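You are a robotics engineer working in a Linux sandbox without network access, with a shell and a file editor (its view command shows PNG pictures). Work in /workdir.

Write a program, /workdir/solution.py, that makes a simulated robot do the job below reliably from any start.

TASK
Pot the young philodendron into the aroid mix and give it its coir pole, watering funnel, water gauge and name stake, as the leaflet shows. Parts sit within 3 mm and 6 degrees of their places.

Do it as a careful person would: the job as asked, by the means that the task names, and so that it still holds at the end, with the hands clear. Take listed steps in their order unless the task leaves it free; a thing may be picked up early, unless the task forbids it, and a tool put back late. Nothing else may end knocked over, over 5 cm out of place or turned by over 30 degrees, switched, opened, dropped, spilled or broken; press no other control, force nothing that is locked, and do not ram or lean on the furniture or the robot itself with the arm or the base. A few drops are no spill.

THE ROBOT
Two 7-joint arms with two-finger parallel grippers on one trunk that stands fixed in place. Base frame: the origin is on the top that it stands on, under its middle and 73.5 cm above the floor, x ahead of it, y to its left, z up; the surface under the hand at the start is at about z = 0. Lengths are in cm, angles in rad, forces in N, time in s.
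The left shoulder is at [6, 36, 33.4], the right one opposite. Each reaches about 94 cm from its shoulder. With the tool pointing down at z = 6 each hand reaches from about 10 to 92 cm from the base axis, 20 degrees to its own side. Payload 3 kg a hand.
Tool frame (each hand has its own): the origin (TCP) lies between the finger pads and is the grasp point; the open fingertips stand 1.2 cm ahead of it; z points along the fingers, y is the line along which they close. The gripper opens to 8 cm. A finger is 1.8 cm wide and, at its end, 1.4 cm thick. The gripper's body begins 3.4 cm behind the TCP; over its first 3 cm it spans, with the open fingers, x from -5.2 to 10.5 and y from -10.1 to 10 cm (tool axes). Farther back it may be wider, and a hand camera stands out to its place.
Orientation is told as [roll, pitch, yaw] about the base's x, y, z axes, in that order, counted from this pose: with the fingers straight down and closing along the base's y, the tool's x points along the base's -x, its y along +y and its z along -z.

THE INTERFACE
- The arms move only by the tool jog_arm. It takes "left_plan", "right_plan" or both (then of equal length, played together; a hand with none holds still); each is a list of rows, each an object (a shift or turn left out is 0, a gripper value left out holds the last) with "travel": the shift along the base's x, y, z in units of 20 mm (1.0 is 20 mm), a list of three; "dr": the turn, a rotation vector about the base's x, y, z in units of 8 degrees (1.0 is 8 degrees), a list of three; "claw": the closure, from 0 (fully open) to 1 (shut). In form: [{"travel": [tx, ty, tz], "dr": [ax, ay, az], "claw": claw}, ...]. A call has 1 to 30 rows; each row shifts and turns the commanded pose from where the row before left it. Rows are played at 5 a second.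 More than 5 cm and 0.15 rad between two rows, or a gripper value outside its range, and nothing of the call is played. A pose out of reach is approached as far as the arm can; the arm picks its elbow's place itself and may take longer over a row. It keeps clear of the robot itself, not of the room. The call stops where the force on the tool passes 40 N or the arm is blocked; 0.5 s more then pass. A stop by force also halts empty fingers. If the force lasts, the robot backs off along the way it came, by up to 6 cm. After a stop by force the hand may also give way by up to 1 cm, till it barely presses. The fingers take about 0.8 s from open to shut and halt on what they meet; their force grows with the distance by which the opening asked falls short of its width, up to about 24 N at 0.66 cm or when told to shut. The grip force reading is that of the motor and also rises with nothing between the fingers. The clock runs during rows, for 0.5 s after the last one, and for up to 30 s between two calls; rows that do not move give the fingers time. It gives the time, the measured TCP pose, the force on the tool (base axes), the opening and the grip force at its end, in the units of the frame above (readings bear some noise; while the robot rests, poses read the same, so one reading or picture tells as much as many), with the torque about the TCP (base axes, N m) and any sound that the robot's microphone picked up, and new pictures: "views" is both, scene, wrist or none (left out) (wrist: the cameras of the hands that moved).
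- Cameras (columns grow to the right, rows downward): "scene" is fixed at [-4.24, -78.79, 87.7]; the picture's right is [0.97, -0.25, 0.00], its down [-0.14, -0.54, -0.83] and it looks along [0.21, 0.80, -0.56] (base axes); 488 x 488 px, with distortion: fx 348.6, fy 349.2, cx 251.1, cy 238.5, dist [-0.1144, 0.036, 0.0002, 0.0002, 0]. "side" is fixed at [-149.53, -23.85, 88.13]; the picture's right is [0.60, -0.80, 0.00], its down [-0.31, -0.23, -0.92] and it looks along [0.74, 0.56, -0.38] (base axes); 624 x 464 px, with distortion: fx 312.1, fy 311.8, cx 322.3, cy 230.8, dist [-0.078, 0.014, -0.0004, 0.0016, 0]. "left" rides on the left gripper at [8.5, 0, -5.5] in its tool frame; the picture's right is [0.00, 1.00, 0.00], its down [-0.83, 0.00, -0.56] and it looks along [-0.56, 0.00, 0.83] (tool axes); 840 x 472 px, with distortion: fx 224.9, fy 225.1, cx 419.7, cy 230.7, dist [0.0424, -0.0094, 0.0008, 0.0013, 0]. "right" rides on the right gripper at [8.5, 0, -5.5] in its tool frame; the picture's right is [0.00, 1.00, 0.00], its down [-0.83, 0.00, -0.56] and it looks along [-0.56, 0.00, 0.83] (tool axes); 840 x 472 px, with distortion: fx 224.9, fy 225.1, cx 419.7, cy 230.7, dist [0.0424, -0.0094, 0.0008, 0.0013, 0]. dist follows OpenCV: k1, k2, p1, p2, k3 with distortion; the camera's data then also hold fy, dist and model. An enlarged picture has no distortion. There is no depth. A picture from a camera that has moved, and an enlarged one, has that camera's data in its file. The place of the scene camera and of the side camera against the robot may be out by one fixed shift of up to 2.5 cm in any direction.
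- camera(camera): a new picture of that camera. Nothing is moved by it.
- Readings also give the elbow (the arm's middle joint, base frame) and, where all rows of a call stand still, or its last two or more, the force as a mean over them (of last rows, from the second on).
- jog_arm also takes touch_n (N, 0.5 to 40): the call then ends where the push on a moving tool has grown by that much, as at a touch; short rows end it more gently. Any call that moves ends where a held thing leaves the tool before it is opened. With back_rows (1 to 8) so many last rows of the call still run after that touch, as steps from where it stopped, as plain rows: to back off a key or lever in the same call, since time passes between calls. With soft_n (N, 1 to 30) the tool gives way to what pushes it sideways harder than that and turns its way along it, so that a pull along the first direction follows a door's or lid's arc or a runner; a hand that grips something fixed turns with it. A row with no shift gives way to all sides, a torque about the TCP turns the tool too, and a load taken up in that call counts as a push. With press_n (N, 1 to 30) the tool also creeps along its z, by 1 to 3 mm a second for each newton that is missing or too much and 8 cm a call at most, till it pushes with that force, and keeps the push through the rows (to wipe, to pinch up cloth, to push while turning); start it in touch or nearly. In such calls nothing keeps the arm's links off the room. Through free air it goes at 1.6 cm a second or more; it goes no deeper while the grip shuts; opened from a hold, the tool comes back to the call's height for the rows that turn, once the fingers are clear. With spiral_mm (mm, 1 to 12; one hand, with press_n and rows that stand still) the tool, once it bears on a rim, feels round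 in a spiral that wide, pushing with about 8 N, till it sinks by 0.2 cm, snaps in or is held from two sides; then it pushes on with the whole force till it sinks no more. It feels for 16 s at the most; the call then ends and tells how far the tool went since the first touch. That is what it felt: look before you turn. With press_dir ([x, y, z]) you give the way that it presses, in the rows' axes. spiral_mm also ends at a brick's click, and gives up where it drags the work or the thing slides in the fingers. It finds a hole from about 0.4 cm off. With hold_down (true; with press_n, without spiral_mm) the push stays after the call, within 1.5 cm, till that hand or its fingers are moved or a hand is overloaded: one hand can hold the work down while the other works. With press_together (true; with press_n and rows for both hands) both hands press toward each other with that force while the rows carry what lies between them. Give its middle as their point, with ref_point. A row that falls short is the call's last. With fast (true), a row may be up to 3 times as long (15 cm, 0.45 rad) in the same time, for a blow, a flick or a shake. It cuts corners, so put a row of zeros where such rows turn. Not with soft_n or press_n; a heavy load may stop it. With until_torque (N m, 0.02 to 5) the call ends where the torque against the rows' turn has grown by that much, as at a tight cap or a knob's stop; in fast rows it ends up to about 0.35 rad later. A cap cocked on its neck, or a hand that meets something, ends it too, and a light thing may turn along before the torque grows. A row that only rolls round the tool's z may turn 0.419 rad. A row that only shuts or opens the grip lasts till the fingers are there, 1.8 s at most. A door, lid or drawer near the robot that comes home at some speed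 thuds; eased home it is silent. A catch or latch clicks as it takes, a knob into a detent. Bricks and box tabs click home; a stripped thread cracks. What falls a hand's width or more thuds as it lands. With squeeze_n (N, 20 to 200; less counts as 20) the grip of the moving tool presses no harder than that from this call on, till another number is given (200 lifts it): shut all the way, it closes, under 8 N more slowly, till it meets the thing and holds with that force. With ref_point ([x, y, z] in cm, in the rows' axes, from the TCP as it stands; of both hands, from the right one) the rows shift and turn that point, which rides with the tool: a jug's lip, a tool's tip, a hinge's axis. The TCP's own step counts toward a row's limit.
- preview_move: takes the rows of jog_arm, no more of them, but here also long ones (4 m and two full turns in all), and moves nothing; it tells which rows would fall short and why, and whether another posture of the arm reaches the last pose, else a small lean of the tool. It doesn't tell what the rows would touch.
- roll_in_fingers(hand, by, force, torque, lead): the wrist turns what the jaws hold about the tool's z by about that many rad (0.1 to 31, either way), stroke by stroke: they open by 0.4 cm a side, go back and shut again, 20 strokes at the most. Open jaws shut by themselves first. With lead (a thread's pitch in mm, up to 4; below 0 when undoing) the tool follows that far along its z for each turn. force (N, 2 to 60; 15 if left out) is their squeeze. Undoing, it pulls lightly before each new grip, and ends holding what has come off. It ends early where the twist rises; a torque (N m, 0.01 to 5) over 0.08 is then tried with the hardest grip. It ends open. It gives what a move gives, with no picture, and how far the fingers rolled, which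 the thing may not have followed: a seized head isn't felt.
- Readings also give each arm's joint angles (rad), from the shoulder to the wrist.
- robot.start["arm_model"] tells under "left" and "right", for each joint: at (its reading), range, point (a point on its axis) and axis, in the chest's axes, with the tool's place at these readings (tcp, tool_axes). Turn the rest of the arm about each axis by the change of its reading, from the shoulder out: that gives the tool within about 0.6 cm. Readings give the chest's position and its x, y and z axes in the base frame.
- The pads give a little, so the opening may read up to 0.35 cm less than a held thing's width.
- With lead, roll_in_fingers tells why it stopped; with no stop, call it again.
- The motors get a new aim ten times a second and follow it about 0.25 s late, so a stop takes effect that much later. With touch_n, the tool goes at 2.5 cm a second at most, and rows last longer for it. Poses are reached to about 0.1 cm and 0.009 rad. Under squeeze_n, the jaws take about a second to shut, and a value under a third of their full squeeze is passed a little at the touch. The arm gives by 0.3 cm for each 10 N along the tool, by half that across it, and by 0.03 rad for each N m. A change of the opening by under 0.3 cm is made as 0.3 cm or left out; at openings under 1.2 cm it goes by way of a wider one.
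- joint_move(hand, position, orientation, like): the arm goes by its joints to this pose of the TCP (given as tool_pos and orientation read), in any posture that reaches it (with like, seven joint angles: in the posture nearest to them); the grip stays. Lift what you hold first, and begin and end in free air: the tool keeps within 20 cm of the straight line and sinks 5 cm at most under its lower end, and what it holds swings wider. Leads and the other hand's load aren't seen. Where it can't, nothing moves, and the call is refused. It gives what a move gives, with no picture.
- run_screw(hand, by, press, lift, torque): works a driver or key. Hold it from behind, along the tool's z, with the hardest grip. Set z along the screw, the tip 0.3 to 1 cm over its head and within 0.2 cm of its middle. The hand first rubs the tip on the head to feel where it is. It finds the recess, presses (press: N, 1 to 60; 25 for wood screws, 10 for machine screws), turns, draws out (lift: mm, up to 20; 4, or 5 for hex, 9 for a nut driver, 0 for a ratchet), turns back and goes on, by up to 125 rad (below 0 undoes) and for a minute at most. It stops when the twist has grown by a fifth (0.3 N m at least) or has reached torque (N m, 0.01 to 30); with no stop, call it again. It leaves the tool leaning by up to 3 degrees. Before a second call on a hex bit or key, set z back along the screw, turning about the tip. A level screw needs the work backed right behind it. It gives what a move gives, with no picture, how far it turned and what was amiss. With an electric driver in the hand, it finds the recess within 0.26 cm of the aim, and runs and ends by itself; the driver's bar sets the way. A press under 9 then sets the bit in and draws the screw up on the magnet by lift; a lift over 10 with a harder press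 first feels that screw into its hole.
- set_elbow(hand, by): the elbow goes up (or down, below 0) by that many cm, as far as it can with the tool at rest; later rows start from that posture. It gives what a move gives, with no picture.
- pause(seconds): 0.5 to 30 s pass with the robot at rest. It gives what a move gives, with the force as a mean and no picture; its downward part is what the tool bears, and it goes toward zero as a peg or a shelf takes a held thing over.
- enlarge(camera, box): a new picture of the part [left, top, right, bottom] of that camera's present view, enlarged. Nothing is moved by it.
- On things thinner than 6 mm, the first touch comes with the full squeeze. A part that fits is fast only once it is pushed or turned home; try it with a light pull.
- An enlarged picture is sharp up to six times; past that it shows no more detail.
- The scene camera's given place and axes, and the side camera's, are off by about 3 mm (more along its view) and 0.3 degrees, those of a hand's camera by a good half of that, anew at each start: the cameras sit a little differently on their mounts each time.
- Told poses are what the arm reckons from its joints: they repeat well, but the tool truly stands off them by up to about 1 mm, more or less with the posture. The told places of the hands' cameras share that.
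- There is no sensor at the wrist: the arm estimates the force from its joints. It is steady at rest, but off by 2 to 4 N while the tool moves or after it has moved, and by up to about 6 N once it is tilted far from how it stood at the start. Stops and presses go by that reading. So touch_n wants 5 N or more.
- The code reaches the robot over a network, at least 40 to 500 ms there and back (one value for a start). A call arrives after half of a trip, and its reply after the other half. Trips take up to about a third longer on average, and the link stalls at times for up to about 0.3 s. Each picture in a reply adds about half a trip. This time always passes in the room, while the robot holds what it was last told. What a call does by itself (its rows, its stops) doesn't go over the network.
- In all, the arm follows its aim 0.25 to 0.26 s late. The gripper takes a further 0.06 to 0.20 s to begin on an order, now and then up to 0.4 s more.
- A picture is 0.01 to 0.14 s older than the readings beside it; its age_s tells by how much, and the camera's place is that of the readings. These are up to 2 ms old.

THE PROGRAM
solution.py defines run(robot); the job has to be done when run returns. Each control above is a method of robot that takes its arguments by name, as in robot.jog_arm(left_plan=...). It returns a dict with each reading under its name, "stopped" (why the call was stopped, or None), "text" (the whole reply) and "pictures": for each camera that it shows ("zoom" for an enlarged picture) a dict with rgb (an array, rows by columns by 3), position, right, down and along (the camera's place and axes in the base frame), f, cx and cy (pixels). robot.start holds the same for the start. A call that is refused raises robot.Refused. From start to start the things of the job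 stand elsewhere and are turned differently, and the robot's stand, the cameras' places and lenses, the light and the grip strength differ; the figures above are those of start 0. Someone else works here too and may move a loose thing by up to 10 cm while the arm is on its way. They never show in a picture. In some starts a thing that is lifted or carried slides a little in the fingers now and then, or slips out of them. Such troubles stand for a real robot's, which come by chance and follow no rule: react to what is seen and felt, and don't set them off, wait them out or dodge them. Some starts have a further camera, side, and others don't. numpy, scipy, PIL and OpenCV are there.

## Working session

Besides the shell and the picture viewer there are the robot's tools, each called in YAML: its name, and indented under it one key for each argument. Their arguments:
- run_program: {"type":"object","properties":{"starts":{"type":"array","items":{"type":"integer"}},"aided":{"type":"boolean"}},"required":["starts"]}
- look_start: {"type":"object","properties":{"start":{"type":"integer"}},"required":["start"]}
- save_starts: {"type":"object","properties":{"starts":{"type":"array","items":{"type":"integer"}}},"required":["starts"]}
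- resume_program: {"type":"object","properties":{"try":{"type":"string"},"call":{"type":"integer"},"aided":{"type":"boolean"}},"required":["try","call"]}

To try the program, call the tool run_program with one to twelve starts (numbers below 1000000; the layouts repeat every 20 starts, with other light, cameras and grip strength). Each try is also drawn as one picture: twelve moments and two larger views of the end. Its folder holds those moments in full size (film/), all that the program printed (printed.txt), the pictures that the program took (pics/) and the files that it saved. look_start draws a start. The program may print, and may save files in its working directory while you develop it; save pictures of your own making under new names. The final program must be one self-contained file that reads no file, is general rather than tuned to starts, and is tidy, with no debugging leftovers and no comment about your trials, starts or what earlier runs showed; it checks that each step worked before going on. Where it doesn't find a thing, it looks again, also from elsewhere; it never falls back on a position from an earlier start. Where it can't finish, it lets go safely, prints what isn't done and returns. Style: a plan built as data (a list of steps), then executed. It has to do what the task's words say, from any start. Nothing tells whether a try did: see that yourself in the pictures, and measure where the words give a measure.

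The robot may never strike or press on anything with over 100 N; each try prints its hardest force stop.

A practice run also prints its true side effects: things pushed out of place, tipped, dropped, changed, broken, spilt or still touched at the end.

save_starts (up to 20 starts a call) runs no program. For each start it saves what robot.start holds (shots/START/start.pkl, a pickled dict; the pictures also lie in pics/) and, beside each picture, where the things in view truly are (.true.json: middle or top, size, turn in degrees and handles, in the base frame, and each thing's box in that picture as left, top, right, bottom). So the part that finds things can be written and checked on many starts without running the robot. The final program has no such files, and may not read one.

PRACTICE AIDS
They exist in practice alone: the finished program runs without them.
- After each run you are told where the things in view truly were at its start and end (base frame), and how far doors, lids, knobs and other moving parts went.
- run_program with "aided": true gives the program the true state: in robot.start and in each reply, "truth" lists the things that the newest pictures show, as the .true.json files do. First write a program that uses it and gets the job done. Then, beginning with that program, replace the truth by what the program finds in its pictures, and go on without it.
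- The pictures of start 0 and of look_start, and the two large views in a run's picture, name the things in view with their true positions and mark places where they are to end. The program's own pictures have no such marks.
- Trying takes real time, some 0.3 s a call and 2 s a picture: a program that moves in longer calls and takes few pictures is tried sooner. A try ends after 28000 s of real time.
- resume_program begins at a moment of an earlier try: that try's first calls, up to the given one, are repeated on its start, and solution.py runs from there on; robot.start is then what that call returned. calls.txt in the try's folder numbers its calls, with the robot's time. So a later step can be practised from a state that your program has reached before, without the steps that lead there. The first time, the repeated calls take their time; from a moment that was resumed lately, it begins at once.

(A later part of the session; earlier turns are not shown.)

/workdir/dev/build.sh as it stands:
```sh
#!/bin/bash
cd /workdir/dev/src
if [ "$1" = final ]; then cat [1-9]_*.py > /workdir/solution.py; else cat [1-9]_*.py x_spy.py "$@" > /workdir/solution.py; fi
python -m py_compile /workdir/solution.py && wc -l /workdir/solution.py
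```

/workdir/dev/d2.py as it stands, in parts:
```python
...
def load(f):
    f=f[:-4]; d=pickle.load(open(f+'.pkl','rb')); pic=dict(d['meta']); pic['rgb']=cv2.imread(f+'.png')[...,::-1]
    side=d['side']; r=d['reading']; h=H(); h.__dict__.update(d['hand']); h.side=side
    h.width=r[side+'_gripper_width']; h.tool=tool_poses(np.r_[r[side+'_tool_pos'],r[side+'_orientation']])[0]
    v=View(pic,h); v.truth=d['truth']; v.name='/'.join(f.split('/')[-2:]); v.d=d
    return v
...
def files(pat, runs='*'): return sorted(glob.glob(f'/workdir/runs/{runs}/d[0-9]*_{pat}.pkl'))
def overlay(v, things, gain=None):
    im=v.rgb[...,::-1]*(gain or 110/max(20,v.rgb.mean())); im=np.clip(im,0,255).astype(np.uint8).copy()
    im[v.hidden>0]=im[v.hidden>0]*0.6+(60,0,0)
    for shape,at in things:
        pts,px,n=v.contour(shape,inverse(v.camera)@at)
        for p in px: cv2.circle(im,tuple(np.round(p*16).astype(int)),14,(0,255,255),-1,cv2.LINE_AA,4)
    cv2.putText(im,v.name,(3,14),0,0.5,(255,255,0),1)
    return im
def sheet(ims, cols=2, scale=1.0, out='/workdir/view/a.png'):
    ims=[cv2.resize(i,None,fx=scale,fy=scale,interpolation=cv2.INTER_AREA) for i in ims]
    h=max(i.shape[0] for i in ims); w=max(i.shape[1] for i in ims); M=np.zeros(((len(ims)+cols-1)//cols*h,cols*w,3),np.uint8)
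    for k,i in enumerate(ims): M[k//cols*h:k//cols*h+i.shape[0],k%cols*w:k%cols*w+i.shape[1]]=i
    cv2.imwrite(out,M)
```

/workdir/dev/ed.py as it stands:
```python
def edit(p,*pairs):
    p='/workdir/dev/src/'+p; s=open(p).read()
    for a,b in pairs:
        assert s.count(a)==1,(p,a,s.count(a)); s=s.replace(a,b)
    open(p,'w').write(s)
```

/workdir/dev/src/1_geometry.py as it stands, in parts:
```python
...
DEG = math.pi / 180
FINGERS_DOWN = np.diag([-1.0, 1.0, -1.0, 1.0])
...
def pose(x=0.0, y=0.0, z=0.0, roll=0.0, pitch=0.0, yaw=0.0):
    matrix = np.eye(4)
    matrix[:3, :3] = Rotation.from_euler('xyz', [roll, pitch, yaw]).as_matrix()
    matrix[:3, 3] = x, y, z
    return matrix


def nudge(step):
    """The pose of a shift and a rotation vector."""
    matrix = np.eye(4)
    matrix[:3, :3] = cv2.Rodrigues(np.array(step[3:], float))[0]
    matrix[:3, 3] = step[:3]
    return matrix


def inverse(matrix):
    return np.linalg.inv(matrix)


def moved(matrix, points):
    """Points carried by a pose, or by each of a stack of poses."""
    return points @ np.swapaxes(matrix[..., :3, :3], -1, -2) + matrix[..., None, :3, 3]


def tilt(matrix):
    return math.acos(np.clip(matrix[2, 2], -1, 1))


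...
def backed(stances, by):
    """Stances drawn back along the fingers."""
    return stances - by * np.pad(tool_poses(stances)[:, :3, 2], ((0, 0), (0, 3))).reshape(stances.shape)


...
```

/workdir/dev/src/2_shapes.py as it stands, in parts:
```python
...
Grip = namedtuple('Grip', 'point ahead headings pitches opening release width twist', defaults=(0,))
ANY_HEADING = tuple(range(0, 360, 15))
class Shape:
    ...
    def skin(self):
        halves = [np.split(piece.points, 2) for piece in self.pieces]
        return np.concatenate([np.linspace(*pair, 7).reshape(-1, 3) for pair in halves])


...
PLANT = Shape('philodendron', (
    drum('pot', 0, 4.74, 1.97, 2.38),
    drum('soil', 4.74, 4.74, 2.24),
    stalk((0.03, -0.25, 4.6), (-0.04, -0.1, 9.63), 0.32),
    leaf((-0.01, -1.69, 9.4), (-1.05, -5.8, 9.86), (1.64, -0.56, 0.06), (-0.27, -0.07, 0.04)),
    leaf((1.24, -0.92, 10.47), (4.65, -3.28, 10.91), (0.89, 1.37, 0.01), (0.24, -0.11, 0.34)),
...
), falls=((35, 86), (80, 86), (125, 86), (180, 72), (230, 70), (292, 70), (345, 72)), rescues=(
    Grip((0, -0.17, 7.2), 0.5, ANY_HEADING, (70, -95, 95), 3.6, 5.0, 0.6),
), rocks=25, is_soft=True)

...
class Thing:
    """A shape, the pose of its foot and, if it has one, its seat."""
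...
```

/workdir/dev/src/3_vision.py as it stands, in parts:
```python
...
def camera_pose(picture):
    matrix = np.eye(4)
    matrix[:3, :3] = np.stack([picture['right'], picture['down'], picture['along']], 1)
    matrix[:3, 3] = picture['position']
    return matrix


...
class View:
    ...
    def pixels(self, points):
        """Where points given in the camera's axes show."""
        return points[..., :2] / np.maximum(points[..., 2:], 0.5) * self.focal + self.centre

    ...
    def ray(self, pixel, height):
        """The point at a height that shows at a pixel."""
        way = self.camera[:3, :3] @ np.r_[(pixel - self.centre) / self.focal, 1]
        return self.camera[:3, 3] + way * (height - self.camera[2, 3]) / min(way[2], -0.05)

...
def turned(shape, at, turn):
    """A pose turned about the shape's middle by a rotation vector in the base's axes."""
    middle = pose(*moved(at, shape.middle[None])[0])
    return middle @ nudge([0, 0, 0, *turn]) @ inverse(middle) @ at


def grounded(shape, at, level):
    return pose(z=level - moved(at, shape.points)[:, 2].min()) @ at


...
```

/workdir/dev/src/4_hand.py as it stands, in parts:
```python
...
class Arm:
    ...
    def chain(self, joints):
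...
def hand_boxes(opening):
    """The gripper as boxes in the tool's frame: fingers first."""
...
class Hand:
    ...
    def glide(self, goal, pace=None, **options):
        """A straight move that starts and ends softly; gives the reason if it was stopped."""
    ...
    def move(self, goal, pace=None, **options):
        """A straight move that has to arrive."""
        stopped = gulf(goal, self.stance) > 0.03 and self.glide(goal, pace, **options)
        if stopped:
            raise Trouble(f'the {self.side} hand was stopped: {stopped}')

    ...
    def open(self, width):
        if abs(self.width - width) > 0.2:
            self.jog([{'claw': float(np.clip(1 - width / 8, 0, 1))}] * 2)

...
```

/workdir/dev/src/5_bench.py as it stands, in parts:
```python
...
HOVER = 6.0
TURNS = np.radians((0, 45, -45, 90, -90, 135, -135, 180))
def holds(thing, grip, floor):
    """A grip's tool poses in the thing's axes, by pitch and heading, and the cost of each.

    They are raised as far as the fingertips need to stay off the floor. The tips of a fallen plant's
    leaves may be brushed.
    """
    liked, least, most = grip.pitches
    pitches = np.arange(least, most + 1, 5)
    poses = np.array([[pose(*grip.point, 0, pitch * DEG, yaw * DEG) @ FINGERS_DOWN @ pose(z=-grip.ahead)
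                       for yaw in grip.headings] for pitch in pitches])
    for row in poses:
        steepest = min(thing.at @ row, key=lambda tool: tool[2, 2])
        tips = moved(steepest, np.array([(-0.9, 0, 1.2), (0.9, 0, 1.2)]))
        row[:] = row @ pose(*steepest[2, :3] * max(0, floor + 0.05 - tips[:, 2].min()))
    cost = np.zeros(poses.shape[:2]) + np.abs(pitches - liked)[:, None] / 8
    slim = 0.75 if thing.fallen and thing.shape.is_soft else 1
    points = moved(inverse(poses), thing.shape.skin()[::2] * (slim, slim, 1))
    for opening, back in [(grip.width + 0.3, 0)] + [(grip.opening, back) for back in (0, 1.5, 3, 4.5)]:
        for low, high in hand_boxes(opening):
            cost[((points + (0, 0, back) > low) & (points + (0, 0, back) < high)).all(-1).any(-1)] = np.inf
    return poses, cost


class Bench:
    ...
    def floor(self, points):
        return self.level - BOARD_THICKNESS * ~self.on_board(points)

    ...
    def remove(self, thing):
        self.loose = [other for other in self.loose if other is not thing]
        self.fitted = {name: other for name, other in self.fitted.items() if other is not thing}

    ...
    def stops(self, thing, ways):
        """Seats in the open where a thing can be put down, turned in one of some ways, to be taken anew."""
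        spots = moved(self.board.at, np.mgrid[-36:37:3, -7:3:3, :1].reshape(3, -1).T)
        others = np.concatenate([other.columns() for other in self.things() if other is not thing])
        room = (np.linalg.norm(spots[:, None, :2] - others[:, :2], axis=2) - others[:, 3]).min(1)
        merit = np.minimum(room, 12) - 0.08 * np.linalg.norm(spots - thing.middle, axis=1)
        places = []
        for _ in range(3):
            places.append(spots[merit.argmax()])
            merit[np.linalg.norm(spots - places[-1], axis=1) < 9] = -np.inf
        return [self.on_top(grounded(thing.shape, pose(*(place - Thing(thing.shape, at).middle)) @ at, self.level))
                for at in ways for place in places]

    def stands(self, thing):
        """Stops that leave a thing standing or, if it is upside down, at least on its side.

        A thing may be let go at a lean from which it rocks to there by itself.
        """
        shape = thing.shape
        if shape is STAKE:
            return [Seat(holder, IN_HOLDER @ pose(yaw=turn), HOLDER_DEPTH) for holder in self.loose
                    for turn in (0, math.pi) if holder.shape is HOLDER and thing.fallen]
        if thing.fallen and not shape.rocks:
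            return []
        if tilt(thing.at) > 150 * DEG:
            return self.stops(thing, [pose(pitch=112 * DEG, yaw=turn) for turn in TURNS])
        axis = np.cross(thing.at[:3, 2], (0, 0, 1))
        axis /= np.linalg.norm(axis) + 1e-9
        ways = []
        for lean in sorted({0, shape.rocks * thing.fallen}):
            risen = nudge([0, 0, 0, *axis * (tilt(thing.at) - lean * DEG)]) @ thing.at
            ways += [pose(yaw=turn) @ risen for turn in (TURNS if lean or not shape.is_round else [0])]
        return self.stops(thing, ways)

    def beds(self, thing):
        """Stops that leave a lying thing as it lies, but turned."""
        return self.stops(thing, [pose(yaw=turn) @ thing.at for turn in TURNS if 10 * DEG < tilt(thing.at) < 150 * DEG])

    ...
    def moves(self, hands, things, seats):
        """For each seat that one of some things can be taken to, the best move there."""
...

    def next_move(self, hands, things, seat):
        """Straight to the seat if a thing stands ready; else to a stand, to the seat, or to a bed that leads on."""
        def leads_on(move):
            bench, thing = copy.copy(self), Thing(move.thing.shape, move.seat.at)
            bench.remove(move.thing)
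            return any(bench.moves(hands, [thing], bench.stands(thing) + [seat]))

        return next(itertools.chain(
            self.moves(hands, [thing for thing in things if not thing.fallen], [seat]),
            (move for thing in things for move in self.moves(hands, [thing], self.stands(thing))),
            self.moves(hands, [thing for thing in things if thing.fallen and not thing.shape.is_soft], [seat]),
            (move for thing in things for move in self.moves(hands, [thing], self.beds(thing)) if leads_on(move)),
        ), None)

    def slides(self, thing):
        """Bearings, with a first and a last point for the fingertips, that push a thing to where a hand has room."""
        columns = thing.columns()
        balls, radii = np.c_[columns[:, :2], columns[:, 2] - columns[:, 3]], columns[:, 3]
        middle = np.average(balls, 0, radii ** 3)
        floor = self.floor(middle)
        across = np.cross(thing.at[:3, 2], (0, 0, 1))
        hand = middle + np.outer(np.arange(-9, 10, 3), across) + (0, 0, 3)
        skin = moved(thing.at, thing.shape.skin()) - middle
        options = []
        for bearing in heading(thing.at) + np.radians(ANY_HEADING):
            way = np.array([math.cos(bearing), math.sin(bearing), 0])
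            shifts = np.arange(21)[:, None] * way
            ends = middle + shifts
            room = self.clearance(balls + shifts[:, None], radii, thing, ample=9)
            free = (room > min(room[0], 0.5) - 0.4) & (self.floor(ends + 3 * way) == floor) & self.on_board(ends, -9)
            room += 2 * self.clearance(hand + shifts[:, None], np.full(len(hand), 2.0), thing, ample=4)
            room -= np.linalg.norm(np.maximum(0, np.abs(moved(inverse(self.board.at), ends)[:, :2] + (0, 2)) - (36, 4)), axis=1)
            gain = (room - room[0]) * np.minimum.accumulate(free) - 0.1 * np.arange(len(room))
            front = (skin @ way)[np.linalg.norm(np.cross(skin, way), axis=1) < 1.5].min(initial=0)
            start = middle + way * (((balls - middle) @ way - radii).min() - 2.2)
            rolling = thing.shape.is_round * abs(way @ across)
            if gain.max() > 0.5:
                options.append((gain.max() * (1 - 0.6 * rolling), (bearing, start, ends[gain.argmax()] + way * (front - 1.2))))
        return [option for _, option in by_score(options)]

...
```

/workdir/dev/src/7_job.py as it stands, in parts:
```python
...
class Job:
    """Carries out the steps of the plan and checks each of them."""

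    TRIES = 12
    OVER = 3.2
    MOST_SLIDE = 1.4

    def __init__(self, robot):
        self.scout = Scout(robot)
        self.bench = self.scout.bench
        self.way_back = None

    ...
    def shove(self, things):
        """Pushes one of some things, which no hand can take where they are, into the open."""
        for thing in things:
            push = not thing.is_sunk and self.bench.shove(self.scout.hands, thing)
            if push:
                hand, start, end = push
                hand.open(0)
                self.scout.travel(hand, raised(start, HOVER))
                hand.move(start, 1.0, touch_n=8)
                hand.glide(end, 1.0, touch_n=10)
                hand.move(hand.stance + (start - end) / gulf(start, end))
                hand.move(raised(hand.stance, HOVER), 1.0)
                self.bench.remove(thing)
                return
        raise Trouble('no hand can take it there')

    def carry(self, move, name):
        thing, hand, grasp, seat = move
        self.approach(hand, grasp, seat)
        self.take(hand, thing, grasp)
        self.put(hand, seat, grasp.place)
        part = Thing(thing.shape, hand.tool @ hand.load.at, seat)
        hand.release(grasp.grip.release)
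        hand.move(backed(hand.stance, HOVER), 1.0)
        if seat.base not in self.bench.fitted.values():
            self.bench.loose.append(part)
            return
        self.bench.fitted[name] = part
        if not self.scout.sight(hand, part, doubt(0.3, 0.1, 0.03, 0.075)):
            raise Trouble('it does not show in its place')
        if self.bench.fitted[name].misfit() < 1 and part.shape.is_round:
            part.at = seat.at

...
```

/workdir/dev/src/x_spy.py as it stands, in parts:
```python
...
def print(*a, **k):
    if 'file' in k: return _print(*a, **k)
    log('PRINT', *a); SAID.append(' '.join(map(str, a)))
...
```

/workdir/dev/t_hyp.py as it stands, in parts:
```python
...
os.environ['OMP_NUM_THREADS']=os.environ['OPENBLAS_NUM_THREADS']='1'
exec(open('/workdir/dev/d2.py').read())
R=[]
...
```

View /workdir/view/a.png

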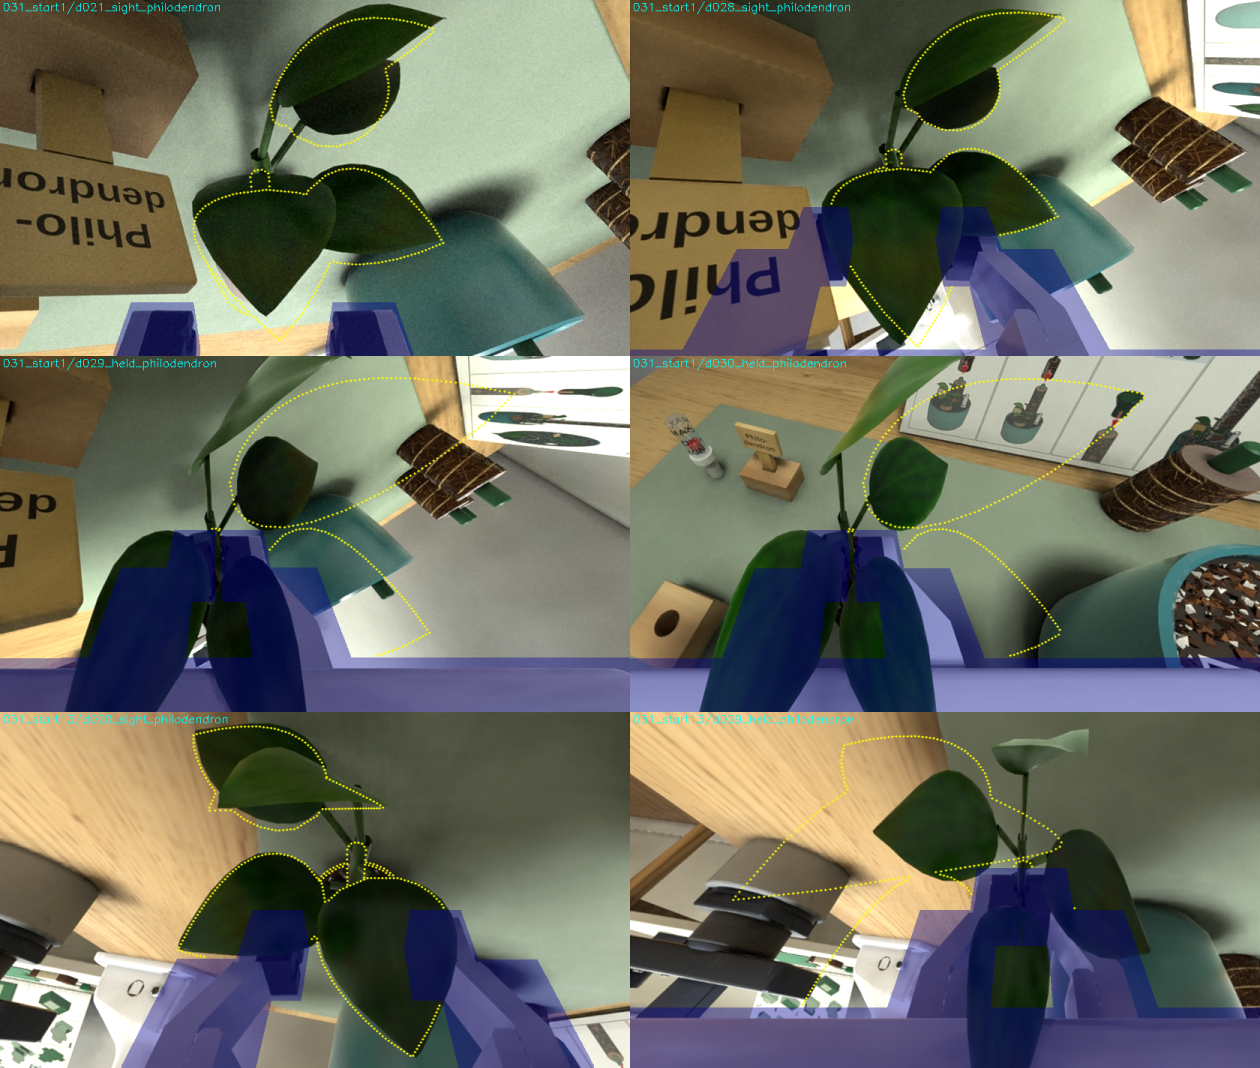

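```bash
cd /workdir; cat > dev/t_tmp.py <<'E'
exec(open('/workdir/dev/d2.py').read())
# pictures in which the plant is seen from the side, large
C=[]
for f in files('*','0[23]*')[::1]:
    if 'survey' in f or 'pads' in f or 'held_phil' in f: continue
    d=pickle.load(open(f,'rb'))
    if not d['bench']: continue
    P=[at for n,at,dp,fit in d['bench'] if 'phil' in n and fit]
    if not P: continue
    m=d['meta']; cam=camera_pose(m); p=moved(P[0],np.array([(0,0,7.5)]))[0]; q=moved(inverse(cam),p[None])[0]
    if q[2]<2: continue
    px=q[:2]/q[2]*m['f']+(m['cx'],m['cy']); ray=(p-cam[:3,3]); ray/=np.linalg.norm(ray)
    if 120<px[0]<720 and 120<px[1]<350 and abs(ray[2])<0.6: C.append((m['f']/q[2],f,math.degrees(math.atan2(ray[1],ray[0])),px))
C.sort(key=lambda c:-c[0]); print(len(C)); ims=[]; used=[]
for sc,f,az,px in C:
    if all(abs(az-u)>25 for u in used) and len(used)<4:
        used.append(az); print(sc,f,az); v=load(f); at=[at for n,at,dp,fit in v.d['bench'] if 'phil' in n and fit][0]
        im=overlay(v,[(PLANT,at)],gain=170/v.rgb.mean())
        for z in range(5,13):
            p=v.pixels(moved(inverse(v.camera)@at,np.array([(0,-.2,z)])))[0]; cv2.putText(im,'-%d'%z,(int(p[0])+25,int(p[1])+4),0,0.4,(0,0,255),1)
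        ims.append(im)
sheet(ims,2,0.8)
E
python dev/t_tmp.py
```

```text
1
13.474673386392086 /workdir/runs/021_start9/d059_held_stake.pkl -104.88388117743717
```

View /workdir/view/a.png

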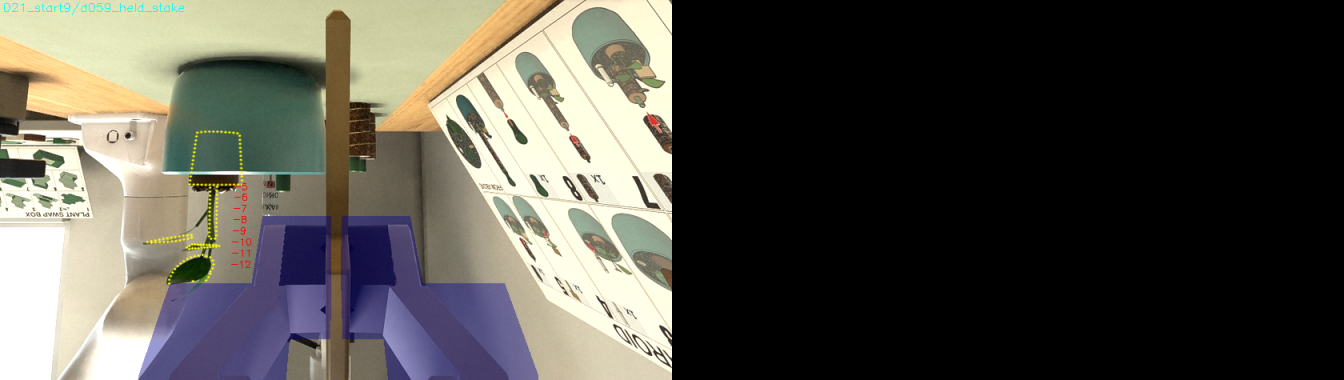

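```bash
cd /workdir; cat > dev/t_tmp.py <<'E'
exec(open('/workdir/dev/d2.py').read())
C=[]
for f in files('*','0[23][018]*'):
    if 'pads' in f or 'held_phil' in f: continue
    d=pickle.load(open(f,'rb'))
    if not d.get('bench'): continue
    P=[at for n,at,dp,fit in d['bench'] if 'phil' in n and (fit or 'sight_phil' in f)]
    if not P: continue
    m=d['meta']; cam=camera_pose(m); p=moved(P[0],np.array([(0,0,7.5)]))[0]; q=moved(inverse(cam),p[None])[0]
    if q[2]<2: continue
    px=q[:2]/q[2]*m['f']+(m['cx'],m['cy']); ray=(p-cam[:3,3]); ray/=np.linalg.norm(ray); ray=P[0][:3,:3].T@ray
    if 60<px[0]<780 and 60<px[1]<410 and abs(ray[2])<0.8: C.append((m['f']/q[2]*math.sqrt(1-ray[2]**2),f,math.degrees(math.atan2(ray[1],ray[0])),px,P[0]))
C.sort(key=lambda c:-c[0]); print(len(C)); ims=[]; used=[]
for sc,f,az,px,at in C:
    if all(abs(az-u)>20 for u in used) and len(used)<6:
        used.append(az); print(sc,f,az); v=load(f); v.hidden[:]=0
        im=overlay(v,[],gain=190/v.rgb.mean())
        for z in range(5,13):
            p=v.pixels(moved(inverse(v.camera)@at,np.array([(0,-.2,z)])))[0]; cv2.putText(im,'-%d'%z,(int(p[0])+15,int(p[1])+4),0,0.35,(0,0,255),1)
        im=cv2.getRectSubPix(im,(int(sc*12),int(sc*12)),tuple(map(float,px))); ims.append(cv2.resize(im,(400,400),interpolation=cv2.INTER_CUBIC))
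sheet(ims,3,1)
E
python dev/t_tmp.py
```

```text
99
27.33098506231728 /workdir/runs/021_start10/d051_sight_philodendron.pkl 15.593674175074712
25.79074869511589 /workdir/runs/031_start4/d030_sight_philodendron.pkl 119.34942159908744
19.97571719552622 /workdir/runs/021_start8/d048_sight_pole.pkl -114.99958757482825
18.17964380712188 /workdir/runs/020_start8/d040_held_pole.pkl -80.39912414115555
15.77379153091619 /workdir/runs/021_start0/d068_survey_right.pkl -179.87260906913846
15.728419862646817 /workdir/runs/031_start6/d014_survey_right.pkl 178.6289572350109
```

View /workdir/view/a.png

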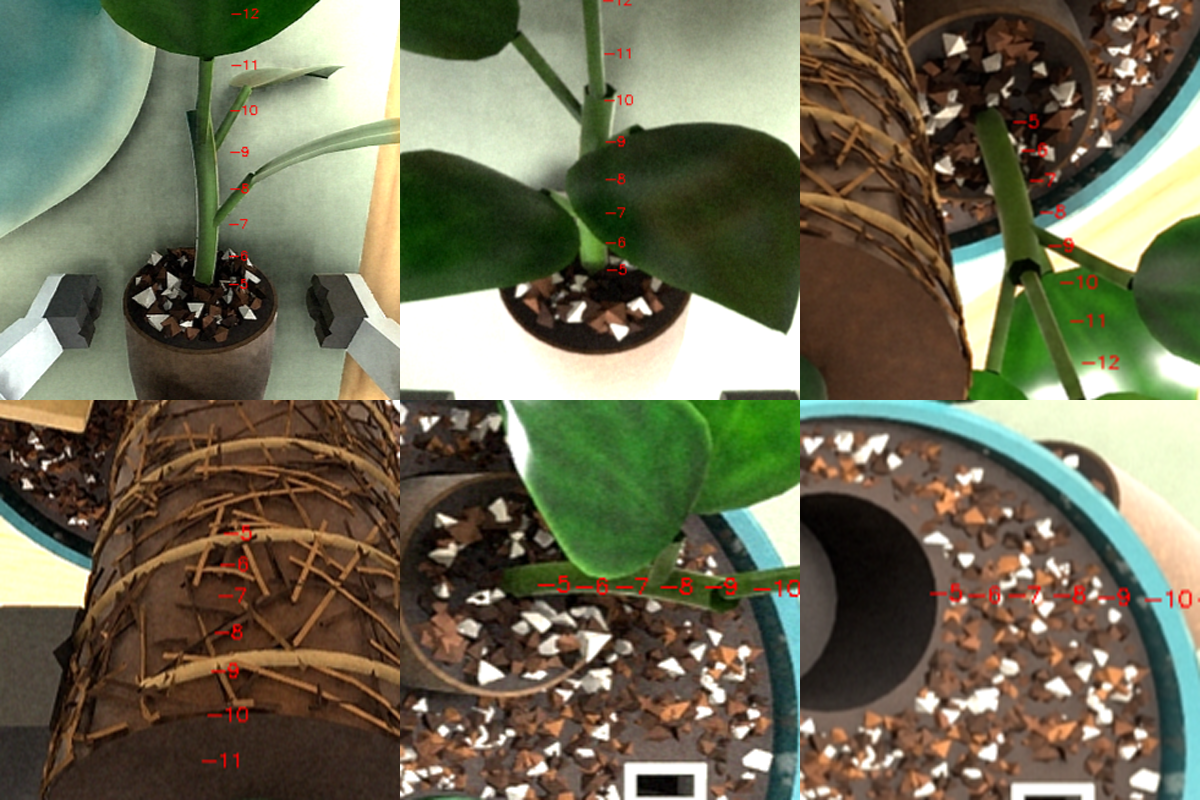

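```bash
cd /workdir; cat > dev/t_tmp.py <<'E'
exec(open('/workdir/dev/fake.py').read())
sk=np.r_[PLANT.skin(),np.linspace((0,-.2,6.9),(0,-1.7,9.4),6)]
def depth(tool,op):
    P=moved(inverse(tool),sk); worst=-9
    for opening,back in [(0.9,0)]+[(op,b) for b in np.arange(0,6,.5)]:
        for low,high in hand_boxes(opening)[(4 if opening<1 else 0):]:
            q=P+(0,0,back); worst=max(worst,np.minimum(q-low,high-q).min(1).max())
    return worst
for side in (35,80,125):
  for z,ahead,op in ((5.9,0.5,3.0),(6.3,0.5,3.0),(7.2,0.5,3.0),(3.8,0.3,7)):
    out=''
    for p in (-100,-90,-80,-70,50,60,65,70,75,80,85,90,95):
        best=[]
        for dh in (-20,0,20):
            h=(side+180 if p>0 else side)+dh
            tool=pose(0,-.17,z,0,p*DEG,h*DEG)@FINGERS_DOWN@pose(z=-ahead)
            best.append(depth(tool,op))
        out+=' %d:%.1f/%.1f'%(p,best[1],min(best))
    print(side,z,out)
E
python dev/t_tmp.py
```

```text
35 5.9  -100:0.0/0.0 -90:-0.3/-0.3 -80:0.0/0.0 -70:0.7/0.6 50:1.7/0.8 60:0.8/0.4 65:0.3/0.1 70:0.3/-0.1 75:-0.1/-0.1 80:-0.1/-0.1 85:-0.2/-0.2 90:-0.3/-0.3 95:0.1/-0.1
35 6.3  -100:-0.3/-0.3 -90:-0.6/-0.6 -80:0.2/0.2 -70:1.0/0.5 50:1.5/1.1 60:1.1/0.4 65:0.7/0.3 70:0.3/0.0 75:-0.2/-0.3 80:-0.5/-0.5 85:-0.6/-0.6 90:-0.7/-0.7 95:-0.3/-0.5
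35 7.2  -100:-0.7/-0.7 -90:0.0/-0.1 -80:0.7/0.4 -70:1.0/1.0 50:1.6/1.2 60:1.0/0.5 65:0.9/-0.0 70:0.9/-0.2 75:0.7/-0.3 80:0.3/-0.5 85:-0.0/-0.6 90:-0.3/-0.6 95:-0.6/-0.6
35 3.8  -100:-1.0/-1.0 -90:-0.8/-1.0 -80:0.0/-0.8 -70:0.5/-0.2 50:0.8/0.8 60:1.0/0.9 65:1.2/1.0 70:0.9/0.5 75:0.4/0.4 80:0.9/0.7 85:1.1/0.3 90:0.7/-0.1 95:0.2/-0.4
80 5.9  -100:0.1/0.0 -90:0.8/0.1 -80:0.8/0.5 -70:0.3/0.2 50:2.1/2.1 60:1.5/1.4 65:0.9/0.8 70:0.7/0.6 75:0.9/0.4 80:0.4/-0.1 85:-0.2/-0.2 90:-0.3/-0.3 95:-0.1/-0.1
80 6.3  -100:0.1/-0.3 -90:0.8/0.1 -80:0.5/0.4 -70:0.7/0.6 50:1.8/1.8 60:1.9/1.7 65:1.3/1.1 70:0.7/0.6 75:0.8/0.3 80:0.4/-0.3 85:-0.3/-0.6 90:-0.7/-0.7 95:-0.5/-0.5
80 7.2  -100:0.3/-0.3 -90:0.6/0.1 -80:0.5/0.4 -70:1.6/1.4 50:1.2/1.2 60:1.8/1.8 65:2.1/2.0 70:1.6/1.4 75:1.0/0.9 80:0.5/0.4 85:-0.0/-0.0 90:-0.3/-0.4 95:-0.6/-0.7
80 3.8  -100:-1.1/-1.1 -90:-0.7/-0.7 -80:0.2/0.1 -70:1.5/1.1 50:1.1/0.9 60:1.4/1.2 65:1.6/1.5 70:1.3/1.3 75:0.8/0.8 80:0.2/0.2 85:-0.4/-0.4 90:-0.7/-0.7 95:-0.3/-0.3
125 5.9  -100:0.0/0.0 -90:0.1/-0.1 -80:0.6/0.3 -70:1.0/0.3 50:1.7/1.7 60:0.7/0.6 65:0.3/0.3 70:0.8/0.6 75:0.7/0.2 80:0.2/-0.1 85:-0.2/-0.2 90:-0.3/-0.3 95:-0.1/-0.1
125 6.3  -100:-0.3/-0.3 -90:0.1/-0.1 -80:0.6/0.2 -70:0.8/0.5 50:1.9/1.8 60:1.1/0.9 65:0.6/0.3 70:0.4/0.4 75:0.6/0.1 80:0.2/-0.4 85:-0.4/-0.6 90:-0.7/-0.7 95:-0.5/-0.5
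125 7.2  -100:-0.4/-0.4 -90:0.1/-0.1 -80:0.5/0.4 -70:0.8/0.5 50:2.1/1.8 60:1.5/1.5 65:0.9/0.9 70:0.8/0.5 75:0.6/-0.0 80:0.3/-0.5 85:-0.1/-0.7 90:-0.4/-0.7 95:-0.7/-0.7
125 3.8  -100:-1.0/-1.1 -90:-0.8/-1.0 -80:-0.0/-0.8 -70:0.4/0.4 50:0.9/0.5 60:1.4/1.3 65:1.6/1.6 70:1.2/1.2 75:0.7/0.7 80:0.2/0.0 85:0.1/0.0 90:0.4/-0.2 95:0.1/-0.3
```

```bash
cd /workdir; python - <<'E'
exec(open('dev/ed.py').read())
edit('5_bench.py',('''    They are raised as far as the fingertips need to stay off the floor. The tips of a fallen plant's
    leaves may be brushed.
''','''    They are raised as far as the fingertips need to stay off the floor.
'''),
('''    slim = 0.75 if thing.fallen and thing.shape.is_soft else 1
    points = moved(inverse(poses), thing.shape.skin()[::2] * (slim, slim, 1))
''','''    points = moved(inverse(poses), thing.shape.skin()[::1 if thing.fallen else 2])
'''),
("merit = np.minimum(room, 12) - 0.08 *","merit = np.minimum(room, 11) - 0.12 *"),
('''        axis = np.cross(thing.at[:3, 2], (0, 0, 1))
        axis /= np.linalg.norm(axis) + 1e-9
        ways = []
        for lean in sorted({0, shape.rocks * thing.fallen}):
            risen = nudge([0, 0, 0, *axis * (tilt(thing.at) - lean * DEG)]) @ thing.at
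            ways += [pose(yaw=turn) @ risen for turn in (TURNS if lean or not shape.is_round else [0])]
        return self.stops(thing, ways)
''','''        return self.stops(thing, [pose(yaw=turn) @ tipped(shape, thing.at, lean * DEG)
                                  for lean in sorted({0, shape.rocks * thing.fallen})
                                  for turn in (TURNS if lean or not shape.is_round else [0])])
'''))
s=open('dev/src/5_bench.py').read()
old=s[s.index("    def next_move(self"):s.index("    def slides(self")]
edit('5_bench.py',(old,'''    def next_move(self, hands, things, seat):
        """The best move towards a seat: straight there, or to a stop from which the thing gets further; or None."""
        def leads_on(move):
            shape, at = move.thing.shape, move.seat.at
            rest = min([0] + [angle * DEG for _, angle in shape.falls], key=lambda angle: abs(angle - tilt(at)))
            bench, thing = copy.copy(self), Thing(shape, grounded(shape, tipped(shape, at, rest), self.level))
            bench.remove(move.thing)
            return any(bench.moves(hands, [thing], bench.stands(thing) * thing.fallen + [seat]))

        def to_stops(seats, things):
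            return (move for thing in things for move in self.moves(hands, [thing], seats(thing)))

        fallen = [thing for thing in things if thing.fallen]
        return next(itertools.chain(
            self.moves(hands, [thing for thing in things if not thing.fallen], [seat]),
            filter(leads_on, to_stops(self.stands, things)),
            self.moves(hands, [thing for thing in fallen if not thing.shape.is_soft], [seat]),
            to_stops(self.stands, fallen),
            filter(leads_on, to_stops(self.beds, fallen)),
        ), None)

'''),
("for turn in TURNS if 10 * DEG < tilt(thing.at) < 150 * DEG])","for turn in TURNS if tilt(thing.at) < 150 * DEG])"))
edit('3_vision.py',('''def grounded(shape, at, level):''','''def tipped(shape, at, angle):
    """A pose tipped further, or back, till it leans by an angle."""
    axis = np.cross((0, 0, 1), at[:3, 2])
    return turned(shape, at, axis * (angle - tilt(at)) / (np.linalg.norm(axis) + 1e-9))


def grounded(shape, at, level):'''))
edit('2_shapes.py',('''    Grip((0, -0.17, 7.2), 0.5, ANY_HEADING, (70, -95, 95), 3.6, 5.0, 0.6),
), rocks=25,''','''    Grip((0, -0.2, 6.2), 0.5, ANY_HEADING, (85, 55, 95), 3.2, 4.0, 0.6),
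), rocks=18,'''))
edit('7_job.py',("TRIES = 12","TRIES = 16"),
('''                self.bench.remove(thing)
                return
''','''                thing.at = pose(*(end - start)[:3] / 2) @ thing.at
                return
'''),
('''            self.bench.loose.append(part)
            return
''','''            if part.shape.is_soft:
                hand.glide(backed(hand.stance, HOVER / 2), 1.0, touch_n=8)
            self.bench.loose.append(part)
            return
'''))
E
(KS=[0] timeout 550 python dev/t_mc.py $(seq 1 20) > /tmp/a.txt & timeout 550 python dev/t_mc.py $(seq 51 80) > /tmp/b.txt; wait); cat /tmp/a.txt /tmp/b.txt | grep -v ": FIT"
```

```text
1 s9 philodendr tilt72 at[ 7.2 19.9] ax-140 gap0.4: stop0(-8>60) FIT 1s
2 s16 philodendr tilt72 at[ 2.7 14.7] ax-96 gap0.5: stop18(13>67) FIT 1s
3 s16 philodendr tilt86 at[ 1.5 14.6] ax-39 gap1.5: stop0(-10>75) FIT 2s
4 s18 philodendr tilt72 at[-4.7 10.1] ax32 gap0.1: shove[4.  0.2] stop0(-13>55) FIT 12s
6 s8 philodendr tilt72 at[ 4.  18.7] ax148 gap3.0: stop0(3>75) FIT 2s
8 s6 philodendr tilt86 at[-3.6 27.1] ax-168 gap0.1: stop18(-1>67) FIT 2s
10 s15 philodendr tilt72 at[ 1.3 20. ] ax14 gap3.0: stop0(3>75) FIT 2s
11 s2 philodendr tilt86 at[-4.7 14.2] ax-119 gap1.5: stop0(-11>75) FIT 2s
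14 s3 philodendr tilt86 at[ 8.1 18.6] ax-139 gap3.0: stop18(4>72) FIT 1s
16 s10 philodendr tilt72 at[ 9.3 17.8] ax38 gap0.9: stop0(0>70) FIT 2s
17 s16 philodendr tilt72 at[ 5.8 14.1] ax148 gap3.0: stop0(-8>60) FIT 2s
18 s4 philodendr tilt86 at[ 6.3 12.5] ax-64 gap0.8: stop0(-15>70) FIT 2s
20 s5 philodendr tilt72 at[-2.3 16.5] ax-150 gap3.0: stop0(-6>65) FIT 2s
51 s18 funnel tilt78 at[ -2.9 -14.6] ax89 gap2.5: stop78(27>27) FIT 40s
52 s19 third pole tilt90 at[  5.8 -22.3] ax34 gap0.7: stop0(-30>60) FIT 5s
54 s6 water gaug tilt93 at[-1.3 35.1] ax32 gap0.4: stop93(-13>-13) FIT 12s
56 s0 funnel tilt180 at[  8.2 -21. ] ax-142 gap3.0: stop112(-30>38) stop0(-18>60) FIT 8s
57 s1 third pole tilt90 at[ 14.7 -21.7] ax-23 gap2.8: stop0(-15>75) FIT 4s
61 s8 name stake tilt90 at[ 1.2 19.3] ax-76 gap3.0: stop90(15>15) stop0(45>-45) FIT 6s
62 s8 third pole tilt90 at[ -5.1 -32.5] ax-47 gap3.0: stop0(-30>60) FIT 3s
63 s9 third pole tilt90 at[10.2 11.3] ax166 gap3.0: shove[-4.1  6.9] stop0(-20>70) FIT 16s
65 s3 philodendr tilt86 at[-11.5  -1.8] ax92 gap0.0: shove[1.  0.2] NONE 22s
66 s18 funnel tilt180 at[ -3.8 -32.3] ax-110 gap3.0: stop112(-35>26) stop0(-18>60) FIT 10s
67 s15 name stake tilt90 at[11.7 28.1] ax119 gap0.2: shove[ 3.4 12.1] stop0(-25>65) FIT 3s
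68 s9 third pole tilt90 at[ 12.5 -36.1] ax-114 gap2.8: shove[-1.3 13.9] stop15(35>-43) FIT 18s
69 s1 third pole tilt90 at[ 13.3 -17.9] ax3 gap3.0: stop15(30>-46) FIT 7s
70 s12 name stake tilt90 at[-4.1 20.6] ax27 gap3.0: stop0(50>-40) FIT 1s
71 s19 water gaug tilt93 at[ 6.2 38.2] ax-122 gap2.4: stop93(12>12) FIT 16s
72 s19 funnel tilt78 at[ -4.8 -23.8] ax-50 gap3.0: stop0(-23>55) FIT 5s
74 s3 funnel tilt180 at[  8.2 -27.2] ax-92 gap3.0: stop112(-30>31) stop0(-18>60) FIT 11s
77 s1 funnel tilt180 at[ -6.1 -37. ] ax134 gap3.0: stop112(-30>38) stop0(-18>60) FIT 12s
78 s8 philodendr tilt72 at[ 9.6 19.8] ax-24 gap1.7: stop0(-11>60) FIT 1s
79 s2 funnel tilt180 at[  3.2 -38. ] ax14 gap3.0: stop112(-30>38) stop0(-18>60) FIT 12s
80 s18 third pole tilt90 at[ -1.  -14.9] ax15 gap3.0: shove[-9.  0.] stop90(15>15) FIT 35s
```

```bash
cd /workdir; dev/build.sh
```

```text
1800 /workdir/solution.py
```

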